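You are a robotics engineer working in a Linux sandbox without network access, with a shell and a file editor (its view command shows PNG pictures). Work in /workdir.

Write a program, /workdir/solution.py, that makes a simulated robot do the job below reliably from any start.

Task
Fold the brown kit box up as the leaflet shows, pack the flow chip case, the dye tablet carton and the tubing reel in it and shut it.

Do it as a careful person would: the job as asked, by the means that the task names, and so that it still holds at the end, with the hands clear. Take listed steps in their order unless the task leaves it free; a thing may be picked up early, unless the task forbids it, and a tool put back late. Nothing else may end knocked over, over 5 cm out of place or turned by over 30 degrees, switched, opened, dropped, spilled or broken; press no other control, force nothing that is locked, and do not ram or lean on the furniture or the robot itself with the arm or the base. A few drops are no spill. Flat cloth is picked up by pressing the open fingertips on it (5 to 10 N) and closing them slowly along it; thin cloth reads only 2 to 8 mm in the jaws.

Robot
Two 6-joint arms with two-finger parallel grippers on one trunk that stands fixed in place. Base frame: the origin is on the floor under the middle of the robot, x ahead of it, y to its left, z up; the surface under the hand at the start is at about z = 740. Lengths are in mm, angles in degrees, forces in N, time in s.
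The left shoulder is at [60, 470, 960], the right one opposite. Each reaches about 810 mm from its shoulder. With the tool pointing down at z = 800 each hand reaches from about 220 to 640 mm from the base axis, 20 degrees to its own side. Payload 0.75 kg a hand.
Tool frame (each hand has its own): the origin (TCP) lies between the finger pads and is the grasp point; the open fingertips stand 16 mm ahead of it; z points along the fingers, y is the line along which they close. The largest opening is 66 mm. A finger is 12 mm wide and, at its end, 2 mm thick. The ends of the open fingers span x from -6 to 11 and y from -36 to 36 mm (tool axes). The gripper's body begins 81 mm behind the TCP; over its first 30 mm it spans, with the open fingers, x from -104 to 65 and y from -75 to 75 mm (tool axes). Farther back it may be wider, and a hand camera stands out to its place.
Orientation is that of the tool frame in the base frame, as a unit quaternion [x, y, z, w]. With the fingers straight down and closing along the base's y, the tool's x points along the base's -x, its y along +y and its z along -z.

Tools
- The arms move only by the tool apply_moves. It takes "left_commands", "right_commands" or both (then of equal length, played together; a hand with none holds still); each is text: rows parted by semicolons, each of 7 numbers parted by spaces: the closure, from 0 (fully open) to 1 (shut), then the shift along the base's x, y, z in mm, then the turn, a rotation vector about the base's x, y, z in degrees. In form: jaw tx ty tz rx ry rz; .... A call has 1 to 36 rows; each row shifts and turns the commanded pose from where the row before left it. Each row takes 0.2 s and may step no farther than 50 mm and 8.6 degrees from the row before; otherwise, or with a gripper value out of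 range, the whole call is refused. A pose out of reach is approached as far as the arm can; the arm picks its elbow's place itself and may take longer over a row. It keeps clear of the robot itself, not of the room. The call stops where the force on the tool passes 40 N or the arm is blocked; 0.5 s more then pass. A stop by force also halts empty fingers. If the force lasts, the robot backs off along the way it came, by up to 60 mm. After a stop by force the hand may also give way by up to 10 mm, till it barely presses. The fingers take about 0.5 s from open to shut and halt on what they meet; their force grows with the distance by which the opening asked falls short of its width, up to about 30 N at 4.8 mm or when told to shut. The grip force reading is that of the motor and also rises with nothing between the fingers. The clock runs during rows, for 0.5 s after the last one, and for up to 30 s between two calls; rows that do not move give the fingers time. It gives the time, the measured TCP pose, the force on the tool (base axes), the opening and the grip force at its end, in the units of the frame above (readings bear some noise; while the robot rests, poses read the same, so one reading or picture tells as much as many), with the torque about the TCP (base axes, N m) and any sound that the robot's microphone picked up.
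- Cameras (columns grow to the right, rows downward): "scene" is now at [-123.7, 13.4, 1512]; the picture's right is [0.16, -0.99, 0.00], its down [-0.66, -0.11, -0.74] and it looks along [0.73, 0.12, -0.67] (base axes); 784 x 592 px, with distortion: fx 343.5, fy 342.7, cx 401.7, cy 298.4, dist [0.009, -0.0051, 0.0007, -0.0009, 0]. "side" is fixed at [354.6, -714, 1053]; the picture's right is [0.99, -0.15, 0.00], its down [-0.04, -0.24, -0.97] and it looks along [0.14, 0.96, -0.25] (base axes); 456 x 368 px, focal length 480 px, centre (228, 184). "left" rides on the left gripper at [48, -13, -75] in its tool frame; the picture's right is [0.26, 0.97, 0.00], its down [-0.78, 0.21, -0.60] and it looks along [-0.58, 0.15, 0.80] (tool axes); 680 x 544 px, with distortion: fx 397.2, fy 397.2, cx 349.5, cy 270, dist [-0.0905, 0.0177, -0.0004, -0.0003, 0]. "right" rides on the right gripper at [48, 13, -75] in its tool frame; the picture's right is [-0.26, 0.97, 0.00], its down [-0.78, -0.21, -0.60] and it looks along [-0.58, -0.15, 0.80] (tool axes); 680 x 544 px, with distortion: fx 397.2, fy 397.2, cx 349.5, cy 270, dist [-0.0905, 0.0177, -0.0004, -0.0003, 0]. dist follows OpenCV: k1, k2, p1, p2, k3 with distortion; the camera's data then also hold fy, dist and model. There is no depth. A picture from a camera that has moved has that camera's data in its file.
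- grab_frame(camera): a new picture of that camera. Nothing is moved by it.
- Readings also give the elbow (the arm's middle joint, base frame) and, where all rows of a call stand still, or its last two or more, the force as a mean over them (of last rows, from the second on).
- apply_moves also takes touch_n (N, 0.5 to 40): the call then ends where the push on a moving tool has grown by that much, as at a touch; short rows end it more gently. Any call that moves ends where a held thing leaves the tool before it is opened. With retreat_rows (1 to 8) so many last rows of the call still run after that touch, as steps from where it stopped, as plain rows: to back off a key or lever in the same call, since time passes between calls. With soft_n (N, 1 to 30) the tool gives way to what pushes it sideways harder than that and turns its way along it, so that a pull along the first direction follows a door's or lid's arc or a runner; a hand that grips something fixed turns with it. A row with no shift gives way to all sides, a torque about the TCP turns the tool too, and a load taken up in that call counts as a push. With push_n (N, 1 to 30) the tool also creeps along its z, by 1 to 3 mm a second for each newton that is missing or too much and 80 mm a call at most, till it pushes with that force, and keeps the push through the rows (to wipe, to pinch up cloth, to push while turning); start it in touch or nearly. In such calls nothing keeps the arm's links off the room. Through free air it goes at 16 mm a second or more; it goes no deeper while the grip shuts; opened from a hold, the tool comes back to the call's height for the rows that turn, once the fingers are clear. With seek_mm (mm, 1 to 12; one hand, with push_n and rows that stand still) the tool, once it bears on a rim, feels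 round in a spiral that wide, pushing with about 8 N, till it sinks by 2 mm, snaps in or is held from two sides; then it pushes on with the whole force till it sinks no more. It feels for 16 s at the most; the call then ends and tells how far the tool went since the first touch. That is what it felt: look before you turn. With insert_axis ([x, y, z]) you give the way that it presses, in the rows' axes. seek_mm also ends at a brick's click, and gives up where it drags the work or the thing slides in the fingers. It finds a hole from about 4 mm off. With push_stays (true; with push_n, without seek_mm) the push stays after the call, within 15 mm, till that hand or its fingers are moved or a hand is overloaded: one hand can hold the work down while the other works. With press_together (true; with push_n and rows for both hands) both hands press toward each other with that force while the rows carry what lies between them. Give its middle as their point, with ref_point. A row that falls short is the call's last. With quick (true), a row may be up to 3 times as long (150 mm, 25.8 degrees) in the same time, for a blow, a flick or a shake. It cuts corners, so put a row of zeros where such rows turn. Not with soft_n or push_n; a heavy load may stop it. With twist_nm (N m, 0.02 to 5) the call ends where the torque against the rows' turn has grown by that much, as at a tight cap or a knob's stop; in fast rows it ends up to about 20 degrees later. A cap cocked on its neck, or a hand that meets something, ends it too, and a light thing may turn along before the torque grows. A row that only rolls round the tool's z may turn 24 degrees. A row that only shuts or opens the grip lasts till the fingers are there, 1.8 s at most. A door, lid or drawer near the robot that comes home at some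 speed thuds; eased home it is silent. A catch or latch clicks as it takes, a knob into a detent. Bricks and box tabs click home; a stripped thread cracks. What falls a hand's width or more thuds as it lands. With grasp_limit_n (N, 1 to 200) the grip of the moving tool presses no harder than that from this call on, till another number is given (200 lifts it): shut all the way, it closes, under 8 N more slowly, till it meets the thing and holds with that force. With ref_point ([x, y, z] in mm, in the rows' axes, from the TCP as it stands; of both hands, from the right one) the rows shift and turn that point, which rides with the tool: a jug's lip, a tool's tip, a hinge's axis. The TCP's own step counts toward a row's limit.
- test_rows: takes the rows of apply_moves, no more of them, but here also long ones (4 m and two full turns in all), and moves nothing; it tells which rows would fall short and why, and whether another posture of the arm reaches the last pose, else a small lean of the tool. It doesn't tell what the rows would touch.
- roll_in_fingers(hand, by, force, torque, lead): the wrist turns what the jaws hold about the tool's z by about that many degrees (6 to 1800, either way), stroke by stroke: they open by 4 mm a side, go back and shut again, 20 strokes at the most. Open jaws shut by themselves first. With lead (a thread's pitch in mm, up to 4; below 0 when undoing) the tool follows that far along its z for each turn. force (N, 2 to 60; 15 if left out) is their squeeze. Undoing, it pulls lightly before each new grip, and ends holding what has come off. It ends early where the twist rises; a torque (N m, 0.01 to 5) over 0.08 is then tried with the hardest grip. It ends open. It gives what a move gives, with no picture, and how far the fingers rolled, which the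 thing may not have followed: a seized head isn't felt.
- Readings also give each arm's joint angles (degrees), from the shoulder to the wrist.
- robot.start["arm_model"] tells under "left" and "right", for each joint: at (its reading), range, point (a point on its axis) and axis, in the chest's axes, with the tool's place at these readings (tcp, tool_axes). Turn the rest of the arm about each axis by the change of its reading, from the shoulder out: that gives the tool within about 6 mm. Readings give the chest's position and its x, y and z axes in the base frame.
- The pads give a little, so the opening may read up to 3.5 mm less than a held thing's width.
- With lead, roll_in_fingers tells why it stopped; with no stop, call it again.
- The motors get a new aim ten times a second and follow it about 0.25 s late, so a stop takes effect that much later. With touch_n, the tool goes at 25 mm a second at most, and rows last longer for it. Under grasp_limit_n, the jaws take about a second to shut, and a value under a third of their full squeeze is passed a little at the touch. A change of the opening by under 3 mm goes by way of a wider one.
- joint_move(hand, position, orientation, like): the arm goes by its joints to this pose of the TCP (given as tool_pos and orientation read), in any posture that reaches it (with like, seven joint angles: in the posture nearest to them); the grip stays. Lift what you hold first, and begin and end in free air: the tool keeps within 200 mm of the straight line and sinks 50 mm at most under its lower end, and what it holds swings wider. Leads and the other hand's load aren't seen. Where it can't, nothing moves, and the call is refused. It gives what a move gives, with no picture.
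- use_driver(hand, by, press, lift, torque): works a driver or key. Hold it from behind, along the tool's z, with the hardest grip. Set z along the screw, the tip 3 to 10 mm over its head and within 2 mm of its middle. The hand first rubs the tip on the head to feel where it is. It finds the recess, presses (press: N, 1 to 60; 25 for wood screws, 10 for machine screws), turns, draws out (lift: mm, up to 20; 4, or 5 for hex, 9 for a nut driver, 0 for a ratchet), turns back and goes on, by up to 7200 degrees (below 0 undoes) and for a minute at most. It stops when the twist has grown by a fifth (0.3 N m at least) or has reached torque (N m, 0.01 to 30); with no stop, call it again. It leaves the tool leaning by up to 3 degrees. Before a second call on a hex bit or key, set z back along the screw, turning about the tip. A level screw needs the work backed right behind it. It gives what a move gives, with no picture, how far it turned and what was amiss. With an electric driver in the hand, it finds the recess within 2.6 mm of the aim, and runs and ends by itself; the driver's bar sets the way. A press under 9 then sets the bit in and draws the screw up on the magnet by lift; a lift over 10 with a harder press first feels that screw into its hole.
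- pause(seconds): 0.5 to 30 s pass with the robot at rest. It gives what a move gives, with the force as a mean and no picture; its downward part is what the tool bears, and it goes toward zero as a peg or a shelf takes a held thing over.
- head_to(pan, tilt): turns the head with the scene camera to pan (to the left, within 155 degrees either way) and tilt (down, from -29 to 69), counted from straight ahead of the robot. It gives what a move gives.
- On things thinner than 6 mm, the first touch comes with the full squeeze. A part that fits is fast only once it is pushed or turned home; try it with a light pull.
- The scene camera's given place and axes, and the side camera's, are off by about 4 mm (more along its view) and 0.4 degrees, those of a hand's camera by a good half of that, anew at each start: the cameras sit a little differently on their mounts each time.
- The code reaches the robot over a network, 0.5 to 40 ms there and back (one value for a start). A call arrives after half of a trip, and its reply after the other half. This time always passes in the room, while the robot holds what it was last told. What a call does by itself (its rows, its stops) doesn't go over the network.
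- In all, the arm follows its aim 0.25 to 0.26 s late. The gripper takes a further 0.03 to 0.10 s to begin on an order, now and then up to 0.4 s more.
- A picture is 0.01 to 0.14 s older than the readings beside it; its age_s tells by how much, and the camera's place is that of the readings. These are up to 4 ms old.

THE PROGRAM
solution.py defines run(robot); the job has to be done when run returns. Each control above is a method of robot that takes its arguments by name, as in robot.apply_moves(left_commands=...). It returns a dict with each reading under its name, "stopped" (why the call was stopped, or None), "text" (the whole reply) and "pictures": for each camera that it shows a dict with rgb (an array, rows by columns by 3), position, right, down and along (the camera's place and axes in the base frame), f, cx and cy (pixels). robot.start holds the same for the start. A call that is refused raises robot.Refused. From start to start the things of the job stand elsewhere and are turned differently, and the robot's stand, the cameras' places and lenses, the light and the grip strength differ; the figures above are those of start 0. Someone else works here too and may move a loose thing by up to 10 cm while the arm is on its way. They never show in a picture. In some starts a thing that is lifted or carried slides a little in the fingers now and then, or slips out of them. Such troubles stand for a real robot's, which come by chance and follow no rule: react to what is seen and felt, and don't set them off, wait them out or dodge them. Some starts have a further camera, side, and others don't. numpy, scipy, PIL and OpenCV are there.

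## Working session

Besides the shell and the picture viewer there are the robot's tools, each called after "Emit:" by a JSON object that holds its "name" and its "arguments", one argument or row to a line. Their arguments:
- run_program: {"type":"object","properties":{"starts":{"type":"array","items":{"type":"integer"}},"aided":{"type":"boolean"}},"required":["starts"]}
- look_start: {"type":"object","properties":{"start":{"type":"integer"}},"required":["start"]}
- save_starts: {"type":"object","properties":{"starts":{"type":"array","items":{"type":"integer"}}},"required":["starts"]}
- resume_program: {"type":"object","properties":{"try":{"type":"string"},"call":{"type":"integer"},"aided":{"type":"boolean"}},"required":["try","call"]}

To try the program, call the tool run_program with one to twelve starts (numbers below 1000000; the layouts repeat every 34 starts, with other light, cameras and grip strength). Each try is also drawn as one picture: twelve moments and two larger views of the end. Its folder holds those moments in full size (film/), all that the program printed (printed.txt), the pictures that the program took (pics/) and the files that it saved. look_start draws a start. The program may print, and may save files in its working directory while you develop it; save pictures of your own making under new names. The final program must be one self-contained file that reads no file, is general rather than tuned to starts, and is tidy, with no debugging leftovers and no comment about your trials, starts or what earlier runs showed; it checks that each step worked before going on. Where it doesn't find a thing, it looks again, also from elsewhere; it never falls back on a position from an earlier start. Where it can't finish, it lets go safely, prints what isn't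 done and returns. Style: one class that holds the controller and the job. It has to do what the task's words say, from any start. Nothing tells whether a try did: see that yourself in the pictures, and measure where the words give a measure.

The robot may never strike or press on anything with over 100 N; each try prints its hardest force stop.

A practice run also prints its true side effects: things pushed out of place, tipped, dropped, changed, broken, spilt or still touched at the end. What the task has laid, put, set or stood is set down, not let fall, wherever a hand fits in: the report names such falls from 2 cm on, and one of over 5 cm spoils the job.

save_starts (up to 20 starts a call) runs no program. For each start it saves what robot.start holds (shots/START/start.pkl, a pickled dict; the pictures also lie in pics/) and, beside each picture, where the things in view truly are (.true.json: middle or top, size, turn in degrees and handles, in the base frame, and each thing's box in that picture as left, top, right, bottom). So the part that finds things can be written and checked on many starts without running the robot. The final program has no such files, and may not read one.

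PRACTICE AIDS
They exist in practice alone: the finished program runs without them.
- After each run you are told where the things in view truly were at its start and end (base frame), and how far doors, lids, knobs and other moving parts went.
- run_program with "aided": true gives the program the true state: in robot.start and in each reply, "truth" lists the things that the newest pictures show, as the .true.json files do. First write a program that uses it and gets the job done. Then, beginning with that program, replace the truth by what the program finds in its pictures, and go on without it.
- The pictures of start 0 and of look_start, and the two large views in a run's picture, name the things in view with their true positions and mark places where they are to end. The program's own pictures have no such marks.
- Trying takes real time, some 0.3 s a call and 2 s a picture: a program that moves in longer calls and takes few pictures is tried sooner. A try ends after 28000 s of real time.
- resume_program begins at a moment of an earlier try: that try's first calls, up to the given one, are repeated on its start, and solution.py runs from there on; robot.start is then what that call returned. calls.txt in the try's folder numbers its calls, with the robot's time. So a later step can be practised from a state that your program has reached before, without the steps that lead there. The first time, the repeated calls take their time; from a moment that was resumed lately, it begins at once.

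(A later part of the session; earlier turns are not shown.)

```bash
cd /workdir && ls && wc -l dev/*.py
```

```text
a1.py
a2.py
a3.py
a4.py
a5.py
a6.py
a7.py
a8.py
ang.py
build.py
c2.py
cmap.py
dev
dry.py
e10.py
e11.py
e12.py
e13.py
e14.py
e15.py
e16.py
e17.py
e18.py
e19.py
e20.py
e21.py
e22.py
e23.py
e24.py
e25.py
e26.py
e27.py
e3.py
e4.py
e5.py
e6.py
e7.py
e8.py
e9.py
ed.py
exp1.py
exp2.py
final.py
fit.pkl
geo.py
half.py
last.sh
lg.py
lib.py
mont.py
n.sh
old
ov.py
p.py
p2.py
pic.py
pics
plot.py
pos.py
prof.py
runs
shots
solution.py
start0
t1.py
t10.py
t11.py
t12.py
t13.py
t14.py
t15.py
t16.py
t17.py
t18.py
t19.py
t2.py
t20.py
t21.py
t22.py
t3.py
t4.py
t5.py
t6.py
t7.py
t8.py
t9.py
   178 dev/ctl.py
   126 dev/dbg.py
     6 dev/head.py
   327 dev/job.py
   409 dev/kin.py
   294 dev/main.py
   245 dev/plan.py
    21 dev/util.py
   316 dev/vis.py
  1922 total
```

```bash
cd /workdir && cat dev/kin.py && cat dev/ctl.py
```

```text
import contextlib
import functools
import itertools
import math
import pickle
import re
import time
from collections import namedtuple

import cv2
import numpy as np
from scipy.ndimage import binary_fill_holes
from scipy.optimize import least_squares
from scipy.spatial import KDTree
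from scipy.spatial.transform import Rotation

HANDS = ("left", "right")
SIDE = {"left": 1.0, "right": -1.0}
OTHER = {"left": "right", "right": "left"}
EX, EY, EZ = np.eye(3)
SHOULDER = {"left": np.array([60.0, 470.0, 960.0]), "right": np.array([60.0, -470.0, 960.0])}
UPPER_ARM = np.array([59.55, 0.0, 300.0])
FOREARM, WRIST_TO_TCP = 300.0, 199.8
TIP = np.array([3.0, 0.0, 16.0])
TIP_WIDTH, TIP_THICKNESS = 9.5, 2.0
JOINT_AXES = (EZ, EY, EY, EZ, EY, EZ)
LINK_MASSES = ((1, (20, 0, 200), 0.8), (2, (0, 0, 110), 0.32), (3, (0, 0, -50), 0.41), (5, (0, 0, 83), 0.71))
OPENING = 66.0
DOWN = np.diag([-1.0, 1.0, -1.0])
JOINT_RANGE = np.array([[-170, -100, 20, -170, -100, -171], [170, 68, 170, 170, 123, 171]])
# How far each motor lags, in degrees: against its way, that per N m of load, per N m of weight, and at all times.
LEAD = np.array([[0.28, 0.1, 0.1, 0.08, 0.1, 0.25], [0, 0.105, 0.11, 0, 0, 0],
                 [0, -0.16, -0.21, -1.0, -0.5, 0], [0.0] * 6])
LEAD_SPREAD = np.array([[0.1, 0.08, 0.08, 0.04, 0.04, 0.08], [1e-3, 0.025, 0.03, 1e-3, 1e-3, 1e-3],
                        [1e-3, 0.04, 0.06, 0.5, 0.5, 1e-3], [0.06, 0.15, 0.15, 0.06, 0.06, 0.06]])
STIFFNESS = np.array([1.7, 4.4, 3.6, 1.4, 1.4, 0.3])  # N m per degree
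# Likely errors of the joints' readings, the arms' stands, the three cameras' mounts and the blank's place.
ERROR_SPREAD = np.array([3.0] * 12 + [3.0, 3.0, 0.7, 0.2, 0.2] * 2 + ([2.0] * 3 + [0.25] * 3) * 2
                        + [5.0] * 3 + [0.4] * 3 + [20.0, 20.0, 3.0, 5.0])

# A waypoint: the point between the fingers' ends, the tool's axes, the opening, the force to exert and the
# angles that the creases under the hand then have.
Way = namedtuple("Way", "p R opening force folds", defaults=(OPENING, np.zeros(3), {}))
# A working hand's path, the values that it was made from, and the path by which the other hand takes hold first.
Plan = namedtuple("Plan", "cost hand path values hold", defaults=(None,) * 4)
EASY, HARDEST, HOPELESS = 0.9, 3.0, 30.0
MOST_SETBACKS = 12
NOWHERE = np.zeros((0, 3))
LEANS = [(-48, 0, 48), (-48, 0, 48), (-100, 0, 100)]
# The hand from that point: how the fingers widen, their length, and the boxes of rail, bracket, camera and wrist.
FLARE, FINGER = 0.4, 97.0
HAND = np.array([[(-33, -75, -130), (27, 75, -97)], [(-107, -25, -151), (-33, 25, -100)],
                 [(27, -36, -125), (74, 36, -78)], [(-38, -35, -250), (32, 35, -130)]], float)

TABLE_Z, CARD = 740.0, 3.0
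CREASE = 160.0  # N mm that it takes to fold a long crease
SET = 0.57  # the share of a fold that stays when the card springs back
SIZES = {"flow chip case": np.array([84.0, 36, 18]), "dye tablet carton": np.array([66.0, 38, 19]),
         "tubing reel": np.array([50.0, 50, 19])}
HUES = {"flow chip case": 218, "dye tablet carton": 3, "tubing reel": 51}
OUTLINE = [(0, -182.9), (27, -182.9), (29, -185.9), (60, -185.9), (62, -182.9), (76, -182.9), (78.9, -134),
           (84, -132.7), (120.7, -132.7), (130.8, -112.5), (130.8, -73), (132.7, -73), (132.7, 73), (130.8, 73),
           (130.8, 112.6), (120.7, 132.8), (84, 132.8), (78.3, 134.2), (92.9, 140.6), (106.4, 156.1),
           (120.2, 181.8), (120.2, 248.5), (78.9, 264.8), (79, 270.5), (72.8, 270.7), (60.6, 314.7), (0, 314.7)]
OUTLINE = np.array(OUTLINE + [(-u, v) for u, v in OUTLINE[-2:0:-1]], float)
LEAFLET_WIDTH, LEAFLET_HEIGHT, LEAFLET_LEAN = 420.0, 297.0, 0.26
# Where the things go in the box: toward the robot, toward the lid, and how they are turned.
SLOTS = {"flow chip case": (32, -6, 90), "dye tablet carton": (-29, -21, 0), "tubing reel": (-27, 35, 0)}
WORK_ZONE = np.array([(-170, -235, 0), (170, -235, 0), (170, 300, 0), (110, 450, 0), (-110, 450, 0), (-170, 300, 0)])
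SHIFTS = (0, 25, 50, 85), (0, 35, 70, 130, 200, 270), (0, 12, 24)  # by how much the box is slid in x, y and yaw
CAMERAS = ("scene",) + HANDS
GAZES = [(0, 55), (25, 55), (-25, 55), (0, 40)]
CELL = 4.0
TOP_VIEW = np.stack(np.meshgrid(np.arange(100, 1000, CELL), np.arange(-700, 700, CELL), TABLE_Z, indexing="ij"), -1)[:, :, 0]

# A panel of the blank: its parent, a point of its crease, the way it extends from there and its corners, all flat.
Panel = namedtuple("Panel", "parent crease outward corners")
PANELS = {
    "base": Panel(None, (0, 0), (0, 1), [(-81.5, -76.5), (81.5, -76.5), (81.5, 76.5), (-81.5, 76.5)]),
    "front": Panel("base", (0, -76.5), (0, -1), [(83, -76.5), (-83, -76.5), (-83, -127.6), (83, -127.6)]),
    "top": Panel("front", (0, -127.6), (0, -1), [(79, -127.6), (-79, -127.6), (-79, -134.4), (79, -134.4)]),
    "inner": Panel("top", (0, -134.4), (0, -1), [(79, -134.4), (-79, -134.4), (-76, -182.9), (76, -182.9)]),
    "back": Panel("base", (0, 76.5), (0, 1), [(-83, 76.5), (83, 76.5), (83, 127.6), (-83, 127.6)]),
    "lid": Panel("back", (0, 127.6), (0, 1), [(-78, 127.6), (78, 127.6), (78, 270.5), (-78, 270.5)]),
    "flap": Panel("lid", (0, 270.5), (0, 1), [(-72.8, 270.5), (72.8, 270.5), (60.6, 314.7), (-60.6, 314.7)]),
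}
PANELS.update({
    name + mark: Panel(parent.format(mark), (s * crease[0], crease[1]), (s * outward[0], outward[1]),
                       [(s * u, v) for u, v in corners[::s]])
    for name, parent, crease, outward, corners in (
        ("side", "base", (81.5, 0), (1, 0), [(81.5, 73), (81.5, -73), (132.7, -73), (132.7, 73)]),
        ("fear", "side{}", (107, -73.2), (0, -1),
         [(130.8, -73.2), (84, -73.2), (84, -132.7), (120.7, -132.7), (130.8, -112.5)]),
        ("bear", "side{}", (107, 73.2), (0, 1),
         [(84, 73.2), (130.8, 73.2), (130.8, 112.5), (120.7, 132.7), (84, 132.7)]),
        ("wing", "lid", (77.1, 200), (1, 0),
         [(77.1, 265.5), (77.1, 133.7), (92.9, 140.6), (106.4, 156.1), (120.2, 181.8), (120.2, 248.5)]))
    for s, mark in ((1, "+"), (-1, "-"))})


# The creases that move when one of them is folded.
CHAINS = {"front": ("front", "inner", "top"), **dict.fromkeys(("back", "lid", "flap"), ("back", "lid", "flap"))}
# Rolling the inner wall over: the front wall's angle, the angle beyond it, the finger's distance from the crease, its force.
ROLL = [(88, 82, 36, 4), (75, 50, 36, 0), (40, 25, 36, 0), (40, 25, 21, 0), (84, 60, 21, 2), (85, 98, 22, 6),
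        (86, 124, 25, 5), (88, 150, 36, 4)]
FRONT_SPRUNG = {"front": 52.0, "top": 42.0, "inner": 68.0, "side+": 83.0, "side-": 83.0}
FRONT_DONE = dict.fromkeys(("side+", "side-", "fear+", "fear-", "front", "top", "inner"), 90.0)


def unit(v):
    v = np.asarray(v, float)
    return v / math.sqrt(v @ v)


def turn(axis, degrees):
    return cv2.Rodrigues(unit(axis) * math.radians(degrees))[0]


def pose(R=np.eye(3), p=(0, 0, 0)):
    T = np.eye(4)
    T[:3, :3], T[:3, 3] = R, p
    return T


def inverse(T):
    return pose(T[:3, :3].T, -T[:3, :3].T @ T[:3, 3])


def carry(T, points):
    return np.asarray(points, float) @ T[:3, :3].T + T[:3, 3]


def rotvec(R):
    return Rotation.from_matrix(R).as_rotvec(degrees=True)


def from_rotvec(v):
    return cv2.Rodrigues(np.radians(np.asarray(v, float)))[0]


def arm_frames(hand, q):
    """Frames of the six joints and of the TCP at the joint angles q."""
    frames, T = [], pose(p=SHOULDER[hand])
    for axis, offset, angle in zip(JOINT_AXES, (0 * EZ, 0 * EZ, UPPER_ARM, FOREARM * EZ, 0 * EZ, 0 * EZ), q):
        T = T @ pose(turn(axis, angle), offset)
        frames.append(T)
    return frames + [T @ pose(p=WRIST_TO_TCP * EZ)]


def arm_angles(hand, T, like=(0, 0, 0, 0, 90, 0)):
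    """Joint angles that put the TCP at T, in the posture nearest to like; None beyond the reach."""
    w = T[:3, 3] - WRIST_TO_TCP * T[:3, 2] - SHOULDER[hand]
    upper, far = np.linalg.norm(UPPER_ARM), np.linalg.norm(w)
    c = (far ** 2 - upper ** 2 - FOREARM ** 2) / (2 * upper * FOREARM)
    if abs(c) > 1:
        return None
    bend, crook = math.acos(c), math.atan2(UPPER_ARM[0], UPPER_ARM[2])
    lean = math.atan2(math.hypot(w[0], w[1]), w[2]) - math.atan2(FOREARM * math.sin(bend), upper + FOREARM * c)
    q = np.degrees([math.atan2(w[1], w[0]), lean - crook, bend + crook])
    M = (turn(EZ, q[0]) @ turn(EY, q[1] + q[2])).T @ T[:3, :3]
    wrist = np.degrees([math.atan2(M[1, 2], M[0, 2]), math.acos(np.clip(M[2, 2], -1, 1)),
                        math.atan2(M[2, 1], -M[2, 0])])
    flipped = wrap(wrist * [1, -1, 1] + [180, 0, 180])
    return np.concatenate([q, min(wrist, flipped, key=lambda a: np.abs(a[:2] - like[3:5]) @ [1, 2])])


def joint_torques(q, force=np.zeros(3)):
    """The torques, in N m, that the arm's weight and that a force at the fingers' ends put on the joints."""
    frames = np.array(arm_frames("left", q))
    axes = np.einsum("nij,nj->ni", frames[:6, :3, :3], JOINT_AXES)

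    def of(link, point, load):
        return np.cross(axes, carry(frames[link], point) - frames[:6, :3, 3]) @ load * (np.arange(6) <= link) / 1000

    return sum(of(link, centre, -9.81 * mass * EZ) for link, centre, mass in LINK_MASSES), of(6, TIP, force)


def wrap(degrees):
    return (np.asarray(degrees, float) + 180) % 360 - 180


def facing(along, closing):
    """Tool axes with the fingers pointing along and closing along the other of two unit vectors at a right angle."""
    (a, b, c), (d, e, f) = closing, along
    return np.array([(b * f - c * e, a, d), (c * d - a * f, b, e), (a * e - b * d, c, f)])


def project(cam, points):
    """Pixels of points in a camera's picture."""
    P = carry(inverse(cam["T"]), points)
    depth = np.maximum(P[..., 2], 1e-3)
    x, y = np.clip(P[..., 0] / depth, -1.6, 1.6), np.clip(P[..., 1] / depth, -1.6, 1.6)
    k1, k2, p1, p2, _ = cam["dist"]
    r = x * x + y * y
    g = 1 + k1 * r + k2 * r * r
    u = x * g + 2 * p1 * x * y + p2 * (r + 2 * x * x)
    v = y * g + p1 * (r + 2 * y * y) + 2 * p2 * x * y
    return np.stack([cam["f"] * u + cam["cx"], cam["fy"] * v + cam["cy"]], -1)


def on_level(cam, pixels, z):
    """Where the rays through these pixels meet the level plane at the height z."""
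    K = np.array([[cam["f"], 0, cam["cx"]], [0, cam["fy"], cam["cy"]], [0, 0, 1]])
    xy = cv2.undistortPoints(np.asarray(pixels, float).reshape(-1, 1, 2), K, cam["dist"]).reshape(-1, 2)
    rays = np.column_stack([xy, np.ones(len(xy))]) @ cam["T"][:3, :3].T
    return cam["T"][:3, 3] + rays * ((z - cam["T"][2, 3]) / rays[:, 2:])


def nudged(T, x):
    """T shifted by x[:3] and turned by x[3:], both in its own axes."""
    return T @ pose(from_rotvec(x[3:6]), x[:3])


def difference(A, B):
    """The nudge that takes A to B."""
    D = inverse(A) @ B
    return np.concatenate([D[:3, 3], rotvec(D[:3, :3])])


def panel_frame(name, angles):
    """The frame that takes the flat blank's points on this panel to where they are in the folded box.

    The base lies on the table, or the lid does if the angles say that the box is tipped."""
    panel = PANELS[name]
    if panel.parent is None:
        return inverse(panel_frame("lid", {**angles, "tipped": 0})) if angles.get("tipped") else np.eye(4)
    return panel_frame(panel.parent, angles) @ creased(name, angles.get(name, 0.0))


@functools.lru_cache(4000)
def creased(name, angle):
    panel = PANELS[name]
    pivot, R = np.array([*panel.crease, CARD / 2]), turn([panel.outward[1], -panel.outward[0], 0], angle)
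    return pose(R, pivot - R @ pivot)


def hinge_frame(name, angles):
    """A frame on a panel's crease: x is where the unfolded panel points, y lies along the crease, z is the way it folds."""
    panel = PANELS[name]
    x = np.array([*panel.outward, 0.0])
    return panel_frame(panel.parent, angles) @ pose(np.column_stack([x, np.cross(EZ, x), EZ]), [*panel.crease, CARD / 2])


def spoke(angle):
    """The direction, in a hinge's frame, of a panel folded by this angle."""
    return np.array([math.cos(math.radians(angle)), 0.0, math.sin(math.radians(angle))])


def steps(first, last, most):
    """From first to last in equal steps of at most this size."""
    return np.linspace(first, last, max(math.ceil(np.abs(np.subtract(last, first)).max() / most), 1) + 1)


def rim(corners, spacing):
    """Points round a polygon."""
    corners = np.asarray(corners, float)
    return np.vstack([steps(a, b, spacing)[1:] for a, b in zip(corners, np.roll(corners, -1, 0))])


def shell(low, high, spacing):
    """Points on the faces of a box."""
    grid = np.stack(np.meshgrid(*[steps(a, b, spacing) for a, b in zip(low, high)]), -1).reshape(-1, 3)
    return grid[(np.isclose(grid, low) | np.isclose(grid, high)).any(1)]


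RIMS = {name: rim([(*corner, CARD / 2) for corner in panel.corners], 7) for name, panel in PANELS.items()}
SLABS = np.array([[(*panel.corners[k % len(panel.corners)], z, 1) for k in range(6) for z in (0, CARD)] for panel in PANELS.values()])
CUT_EDGES = np.array([(k, *(a + b) / 2, 1, *b, 1) for k, (name, points) in enumerate(RIMS.items())
                      for a, b in zip(points, np.roll(points, -1, 0))
                      if all(abs(((a + b)[:2] / 2 - panel.crease) @ panel.outward) > 1.5
                             for other, panel in PANELS.items() if name in (other, panel.parent))])
MAP_ORIGIN = 192.5
PANEL_MAPS = np.array([cv2.fillPoly(np.zeros((512, 512), np.uint8), [np.int32(np.add(panel.corners, MAP_ORIGIN))], 1)
                       for panel in PANELS.values()])
PLATE = shell((110, -560, 770), (180, 560, 843), 25)
HAND_SHELL = np.vstack([shell(low, high, 40) for low, high in HAND])


def finger_corners(way, depths):
    """The corners of both fingers at these distances from their ends."""
    return np.array([(sx * min(TIP_WIDTH / 2 + FLARE * d, 30), sy * (way.opening / 2 + TIP_THICKNESS + FLARE * d), -d)
                     for d in depths for sx in (-1, 1) for sy in (-1, 1)]) @ way.R.T + way.p


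def hand_points(way):
    return np.vstack([HAND_SHELL @ way.R.T + way.p, finger_corners(way, (0, 25, 50, 75))])


def clearance(way, points):
    """About how far the fingers and the rest of the hand are from the nearest of these points."""
    P = (points - way.p) @ way.R
    P = P[np.abs(P + [15, 0, 115]).max(1) < 170]
    x, y, d = np.abs(P[:, 0]), np.abs(P[:, 1]) - way.opening / 2, -P[:, 2]
    wide = (np.maximum(y - TIP_THICKNESS, x - TIP_WIDTH / 2) - FLARE * d) / math.hypot(1, FLARE)
    fingers = np.maximum.reduce([wide, -y, x - 30, -d, d - FINGER])
    beyond = np.maximum(HAND[:, :1] - P, P - HAND[:, 1:])
    body = np.linalg.norm(np.maximum(beyond, 0), axis=2) + np.minimum(beyond.max(2), 0)
    return fingers.min(initial=99), body.min(initial=99)


def short(value, wanted):
    """A penalty that is 0 from the wanted margin on, and 1 where none is left."""
    return np.sum(np.maximum(1 - np.divide(value, wanted), 0) ** 2)


def between(a, b, t):
    return Way(a.p + t * (b.p - a.p), from_rotvec(t * rotvec(b.R @ a.R.T)) @ a.R,
               a.opening + t * (b.opening - a.opening), a.force + t * (b.force - a.force))


def drawn(way, by, opening):
    """The waypoint drawn back along the fingers."""
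    return Way(way.p - by * way.R[:, 2], way.R, opening, folds=way.folds)


def raised(way, by):
    return shifted(way, by * EZ)


@functools.lru_cache(600)
def folded_rims(angles, folds):
    """Points on the edges of the panels named in folds and on those of the others, in the box's axes."""
    folds = dict(folds)
    rims = {name: carry(panel_frame(name, {**dict(angles), **folds}), RIMS[name]) for name in PANELS}
    return tuple(np.vstack([np.zeros((0, 3))] + [rims[name] for name in PANELS if (name in folds) == touched])
                 for touched in (True, False))


def jaws(H, point, face, lean, flip, opening, finger=0, force=(0, 0, 0), folds=None):
    """A waypoint in a hinge's frame, with the fingers' faces parallel to a panel that is folded by the angle face.

    The hand leans along the crease. At point ends the finger behind the fold (-1), the one ahead (1) or their middle."""
    up, ahead, tipped = spoke(face), spoke(face + 90), spoke(lean)
    R = facing(-tipped[0] * up - tipped[2] * EY, flip * ahead)
    p = point - finger * ahead * opening / 2 + up * abs(tipped[2]) * TIP_WIDTH / 2
    return Way(carry(H, p), H[:3, :3] @ R, opening, H[:3, :3] @ force, folds or {})


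def lowest(way):
    """The height at which the fingers end."""
    return finger_corners(way, [0])[:, 2].min()


def placed(T, path):
    """A path that is given in the frame T, in the base frame."""
    return [way._replace(p=carry(T, way.p), R=T[:3, :3] @ way.R, force=T[:3, :3] @ way.force) for way in path]


def shifted(way, by):
    return Way(way.p + by, way.R, way.opening, folds=way.folds)


def flat(x, y, z, yaw):
    return pose(turn(EZ, yaw), (x, y, z))


def heading(T):
    return math.degrees(math.atan2(T[1, 0], T[0, 0]))


def slack(path):
    return [way._replace(force=np.zeros(3)) for way in path]


def leaning(flip, lean_x, lean_y, twist):
    """Tool axes that point down but for a lean about the base's x and y."""
    return from_rotvec([lean_x, lean_y, 0]) @ turn(EZ, twist + 90 * flip) @ DOWN


def climb(score, x, moves, rounds):
    """The nearby values with the best score, found by these moves, which are halved from round to round."""
    x, best = np.array(x, float), score(x)
    for k in range(rounds):
        for _ in range(6):
            before = best
            for step in np.vstack([moves, -moves]) / 2 ** k:
                while (value := score(x + step)) > best:
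                    x, best = x + step, value
            if best == before:
                break
    return x, best


def best_place(likeness, outline, yaws):
    """The frame in which a flat shape covers the most likeness in a top view, and the mean that it covers."""
    found = []
    for yaw in yaws:
        corners = outline @ turn(EZ, yaw)[:2, :2].T / CELL + 85
        stencil = cv2.fillPoly(np.zeros((171, 171), np.float32), [np.int32(16 * corners[:, ::-1])], 1, shift=4)
        cover = cv2.filter2D(likeness.astype(np.float32), -1, stencil / stencil.sum(), borderType=cv2.BORDER_CONSTANT)
        found.append((flat(*TOP_VIEW.reshape(-1, 3)[cover.argmax()], yaw), cover.max()))
    return max(found, key=lambda place: place[1])


def within(polygon, points):
    """How far inside a polygon on the table these points are; less than 0 outside it."""
    corners = np.ascontiguousarray(polygon[:, :2], np.float32)
    return np.array([cv2.pointPolygonTest(corners, (float(x), float(y)), True) for x, y, *_ in points])


def footprint(box):
    return carry(box, np.pad(OUTLINE, ((0, 0), (0, 1))))


def corners_of(name):
    """The corners of a thing that is to be packed, from its middle."""
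    half = SIZES[name] / 2
    plan = [spoke(a)[::2] for a in range(0, 360, 20)] if half[0] == half[1] else [(1, 1), (1, -1), (-1, -1), (-1, 1)]
    return np.array([(x, y, z) for x, y in plan for z in (-1, 1)]) * half


class KitPacker:
    """Controller of the two arms, and the job."""

    def __init__(self, robot):
        self.robot = robot
        self.reply = robot.start
        self.offset = {h: np.zeros(6) for h in HANDS}
        self.stand = {h: np.eye(4) for h in HANDS}
        self.mount = {h: np.zeros(6) for h in HANDS + ("scene",)}
        self.lead = {h: LEAD.copy() for h in HANDS}
        self.lags = {h: [] for h in HANDS}
        self.command, self.aim, self.posture, self.way, self.trim = {}, {}, {}, {}, {}
        for hand in HANDS:
            self.take_over(hand, self.reply[hand + "_opening"])
        self.box, self.angles = np.eye(4), dict.fromkeys(PANELS, 0.0)
        self.things, self.packed, self.table, self.leaflet = {}, set(), NOWHERE, NOWHERE
        self.rng, self.clicks, self.setbacks, self.grey = np.random.default_rng(0), 0, 0, {}

    def call(self, control, **arguments):
        try:
            return getattr(self.robot, control)(**arguments)
        except self.robot.Refused as refusal:
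            raise RuntimeError(f"{control} was refused: {refusal}") from None

    # ------------------------------------------------------------------ arms

    def read_pose(self, hand):
        return pose(Rotation.from_quat(self.reply[hand + "_orientation"]).as_matrix(), self.reply[hand + "_tool_pos"])

    def read_angles(self, hand):
        s = -SIDE[hand]
        told = np.delete(self.reply[hand + "_joint angles"], 2) * [s, 1, 1, s, 1, s]
        finer = arm_angles(hand, self.read_pose(hand), told)
        return finer if finer is not None and np.abs(finer - told).max() < 2 else told

    def tip(self, hand, q=None):
        """The calibrated frame midway between the ends of the fingers."""
        q = self.read_angles(hand) if q is None else q
        return self.stand[hand] @ arm_frames(hand, q + self.offset[hand])[-1] @ pose(p=TIP)

    def take_over(self, hand, opening):
        """Go on from where the hand is."""
        T = self.tip(hand)
        self.command[hand], self.posture[hand] = self.read_pose(hand), self.read_angles(hand)
        self.aim[hand] = Way(T[:3, 3], T[:3, :3], opening)
        self.way[hand], self.trim[hand] = np.zeros(6), np.zeros(6)

    def solve(self, hand, way, like=None):
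        """Motor angles for a waypoint, or None."""
        like = (0, 0, 0, 0, 90, 0) if like is None else like + self.offset[hand]
        q = arm_angles(hand, inverse(self.stand[hand]) @ pose(way.R, way.p - way.R @ TIP), like)
        if q is None:
            return None
        q = q - self.offset[hand]
        return q if np.all(q > JOINT_RANGE[0]) and np.all(q < JOINT_RANGE[1]) else None

    def rows(self, paths, pace):
        """Cut the hands' paths into rows of at most pace mm that are played together."""
        rows = {h: [] for h in paths}
        for k in range(max(map(len, paths.values()))):
            ends, count = {}, 1
            for hand, path in paths.items():
                whole = [self.aim[hand]] + list(path)
                ends[hand] = a, b = [whole[min(i, len(path))] for i in (k, k + 1)]
                count = max(count, np.linalg.norm(b.p - a.p) / pace, abs(b.opening - a.opening) / (1.5 * pace),
                            np.linalg.norm(rotvec(b.R @ a.R.T)) / min(7.0, 1 + pace / 2),
                            np.linalg.norm(b.force - a.force) / 6)
            for hand in paths:
                rows[hand] += [between(*ends[hand], t) for t in steps(0, 1, 1.001 / count)[1:]]
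        return rows

    def plan(self, paths, pace=30):
        """The commanded poses for these paths, or None if the arms cannot follow them.

        Each motor is aimed beyond its goal by what friction, the arm's weight and the force asked take up."""
        plans = {}
        for hand, rows in self.rows(paths, pace).items():
            q, sense, plans[hand] = self.posture[hand], self.way[hand], []
            for way in rows:
                goal = self.solve(hand, way, q)
                if goal is None or np.abs(goal - q).max() > 25:
                    return None
                goal = goal + self.trim[hand]
                q, sense = goal, np.clip(sense + (goal - q) / 0.05, -1, 1)
                weight, push = joint_torques(q, way.force)
                causes = [0.85 * sense, 0.85 * sense * np.abs(weight - push), weight, np.ones(6)]
                lead = (self.lead[hand] * causes).sum(0) + push / STIFFNESS
                plans[hand].append((arm_frames(hand, q + lead)[-1], way, q, sense))
        return plans

    def spell(self, hand, plan):
        """The text of a plan's rows, which count as commanded from now on."""
        lines = []
        for T, self.aim[hand], self.posture[hand], self.way[hand] in plan:
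            before = self.command[hand]
            shift, spin = T[:3, 3] - before[:3, 3], rotvec(T[:3, :3] @ before[:3, :3].T)
            shift *= 49.9 / max(np.linalg.norm(shift), 49.9)
            spin *= 8.5 / max(np.linalg.norm(spin), 8.5)
            row = np.round([1 - np.clip(self.aim[hand].opening / OPENING, 0, 1), *shift, *spin], 3)
            lines.append(" ".join(f"{v:.3f}" for v in row))
            self.command[hand] = pose(from_rotvec(row[4:]) @ before[:3, :3], before[:3, 3] + row[1:4])
        return "; ".join(lines)

    def move(self, paths, pace=30, **options):
        """Lead the hands through their waypoints. Card that slides out between the fingers does not end the move."""
        plans = self.plan(paths, pace)
        if plans is None:
            raise RuntimeError(f"no reach to {[np.round(path[-1].p).tolist() for path in paths.values()]}")
        while any(plans.values()):
            self.reply = self.call("apply_moves", **{h + "_commands": self.spell(h, plans[h][:36]) for h in plans}, **options)
            self.clicks += self.reply.get("heard", "").count("click")
            done, stopped = 36, self.reply["stopped"] or "out of reach" * ("out of reach" in self.reply["text"])
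            if "held thing" in stopped:
                self.note('stop', stopped[:30])
                for hand in HANDS:
                    self.anchor(hand)
                count = max(map(len, plans.values()))
                done = min(int((re.findall(r"row (\d+)", stopped) or [36])[0]), count - 1)
                plans = {h: plans.get(h) or self.plan({h: [self.aim[h]]})[h] * count for h in HANDS}
            elif stopped:
                for hand in HANDS:
                    self.take_over(hand, self.aim[hand].opening)
                raise RuntimeError("a move ended early: " + stopped)
            plans = {h: plan[done:] for h, plan in plans.items()}

    def learn_lag(self, hand):
        """Refit the lead to what the motors, at rest in free air, have lagged behind their commands."""
        q, before = self.read_angles(hand), self.lead[hand].copy()
        weight = joint_torques(q)[0]
        causes = [self.way[hand], self.way[hand] * np.abs(weight), weight, np.ones(6)]
        self.lags[hand].append(causes + [arm_angles(hand, self.command[hand], q) - q])
        seen = np.array(self.lags[hand][-40:])
        for i in range(6):
            A, prior = seen[:, :4, i], np.diag((0.2 / LEAD_SPREAD[:, i]) ** 2)
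            self.lead[hand][:, i] = np.linalg.solve(A.T @ A + prior, A.T @ seen[:, 4, i] + prior @ LEAD[:, i])
        self.lead[hand][:2] = np.maximum(self.lead[hand][:2], 0)
        change = ((before - self.lead[hand]) * causes).sum(0)
        self.trim[hand], self.posture[hand] = self.trim[hand] + change, self.posture[hand] + change

    def miss(self, hand):
        return self.tip(hand)[:3, 3] - self.aim[hand].p

    def correct(self, hand, gain, most):
        """Trim the later commands, by so many degrees at most, against what the motors now lack."""
        lack = self.solve(hand, self.aim[hand], self.posture[hand]) - self.read_angles(hand)
        self.trim[hand] = np.clip(self.trim[hand] + gain * lack, -most, most)

    def reach(self, hand, path, near=1.0):
        """Move through free air, slow down and come to rest this near to the goal."""
        self.trim[hand] = np.zeros(6)
        rows = [self.aim[hand]] + self.rows({hand: path}, 40)[hand]
        self.move({hand: rows[1:-1] + [between(*rows[-2:], t) for t in (0.5, 0.8, 0.95, 1)]}, 45)
        self.learn_lag(hand)
        for _ in range(3):
            if np.linalg.norm(self.miss(hand)) > near:
                self.correct(hand, 0.8, 1.5)
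                self.move({hand: rows[-1:]})

    def follow(self, hand, path, pace, most=0.8):
        """Go from waypoint to waypoint, making up for what the card holds the hand back."""
        for way in path:
            self.move({hand: [way]}, pace)
            self.correct(hand, 0.5, most)

    @staticmethod
    def park_pose(hand):
        """Out of the way, with the hand's camera looking at the middle of the table."""
        return Way(np.array([340.0, SIDE[hand] * 350, 980]), turn(EZ, -105 * SIDE[hand]) @ DOWN)

    def anchor(self, hand, q=None):
        """Command the arm to these joint angles, or to those that it has, so that later rows count from a known pose."""
        q = self.read_angles(hand) if q is None else q
        T, s = arm_frames(hand, q + self.lead[hand][2] * joint_torques(q)[0] + self.lead[hand][3])[-1], -SIDE[hand]
        self.reply = self.call("joint_move", hand=hand, like=np.insert(q * [s, 1, 1, s, 1, s], 2, 0).tolist(),
                               position=T[:3, 3].tolist(), orientation=Rotation.from_matrix(T[:3, :3]).as_quat().tolist())
        self.command[hand], self.way[hand] = T, np.zeros(6)
```

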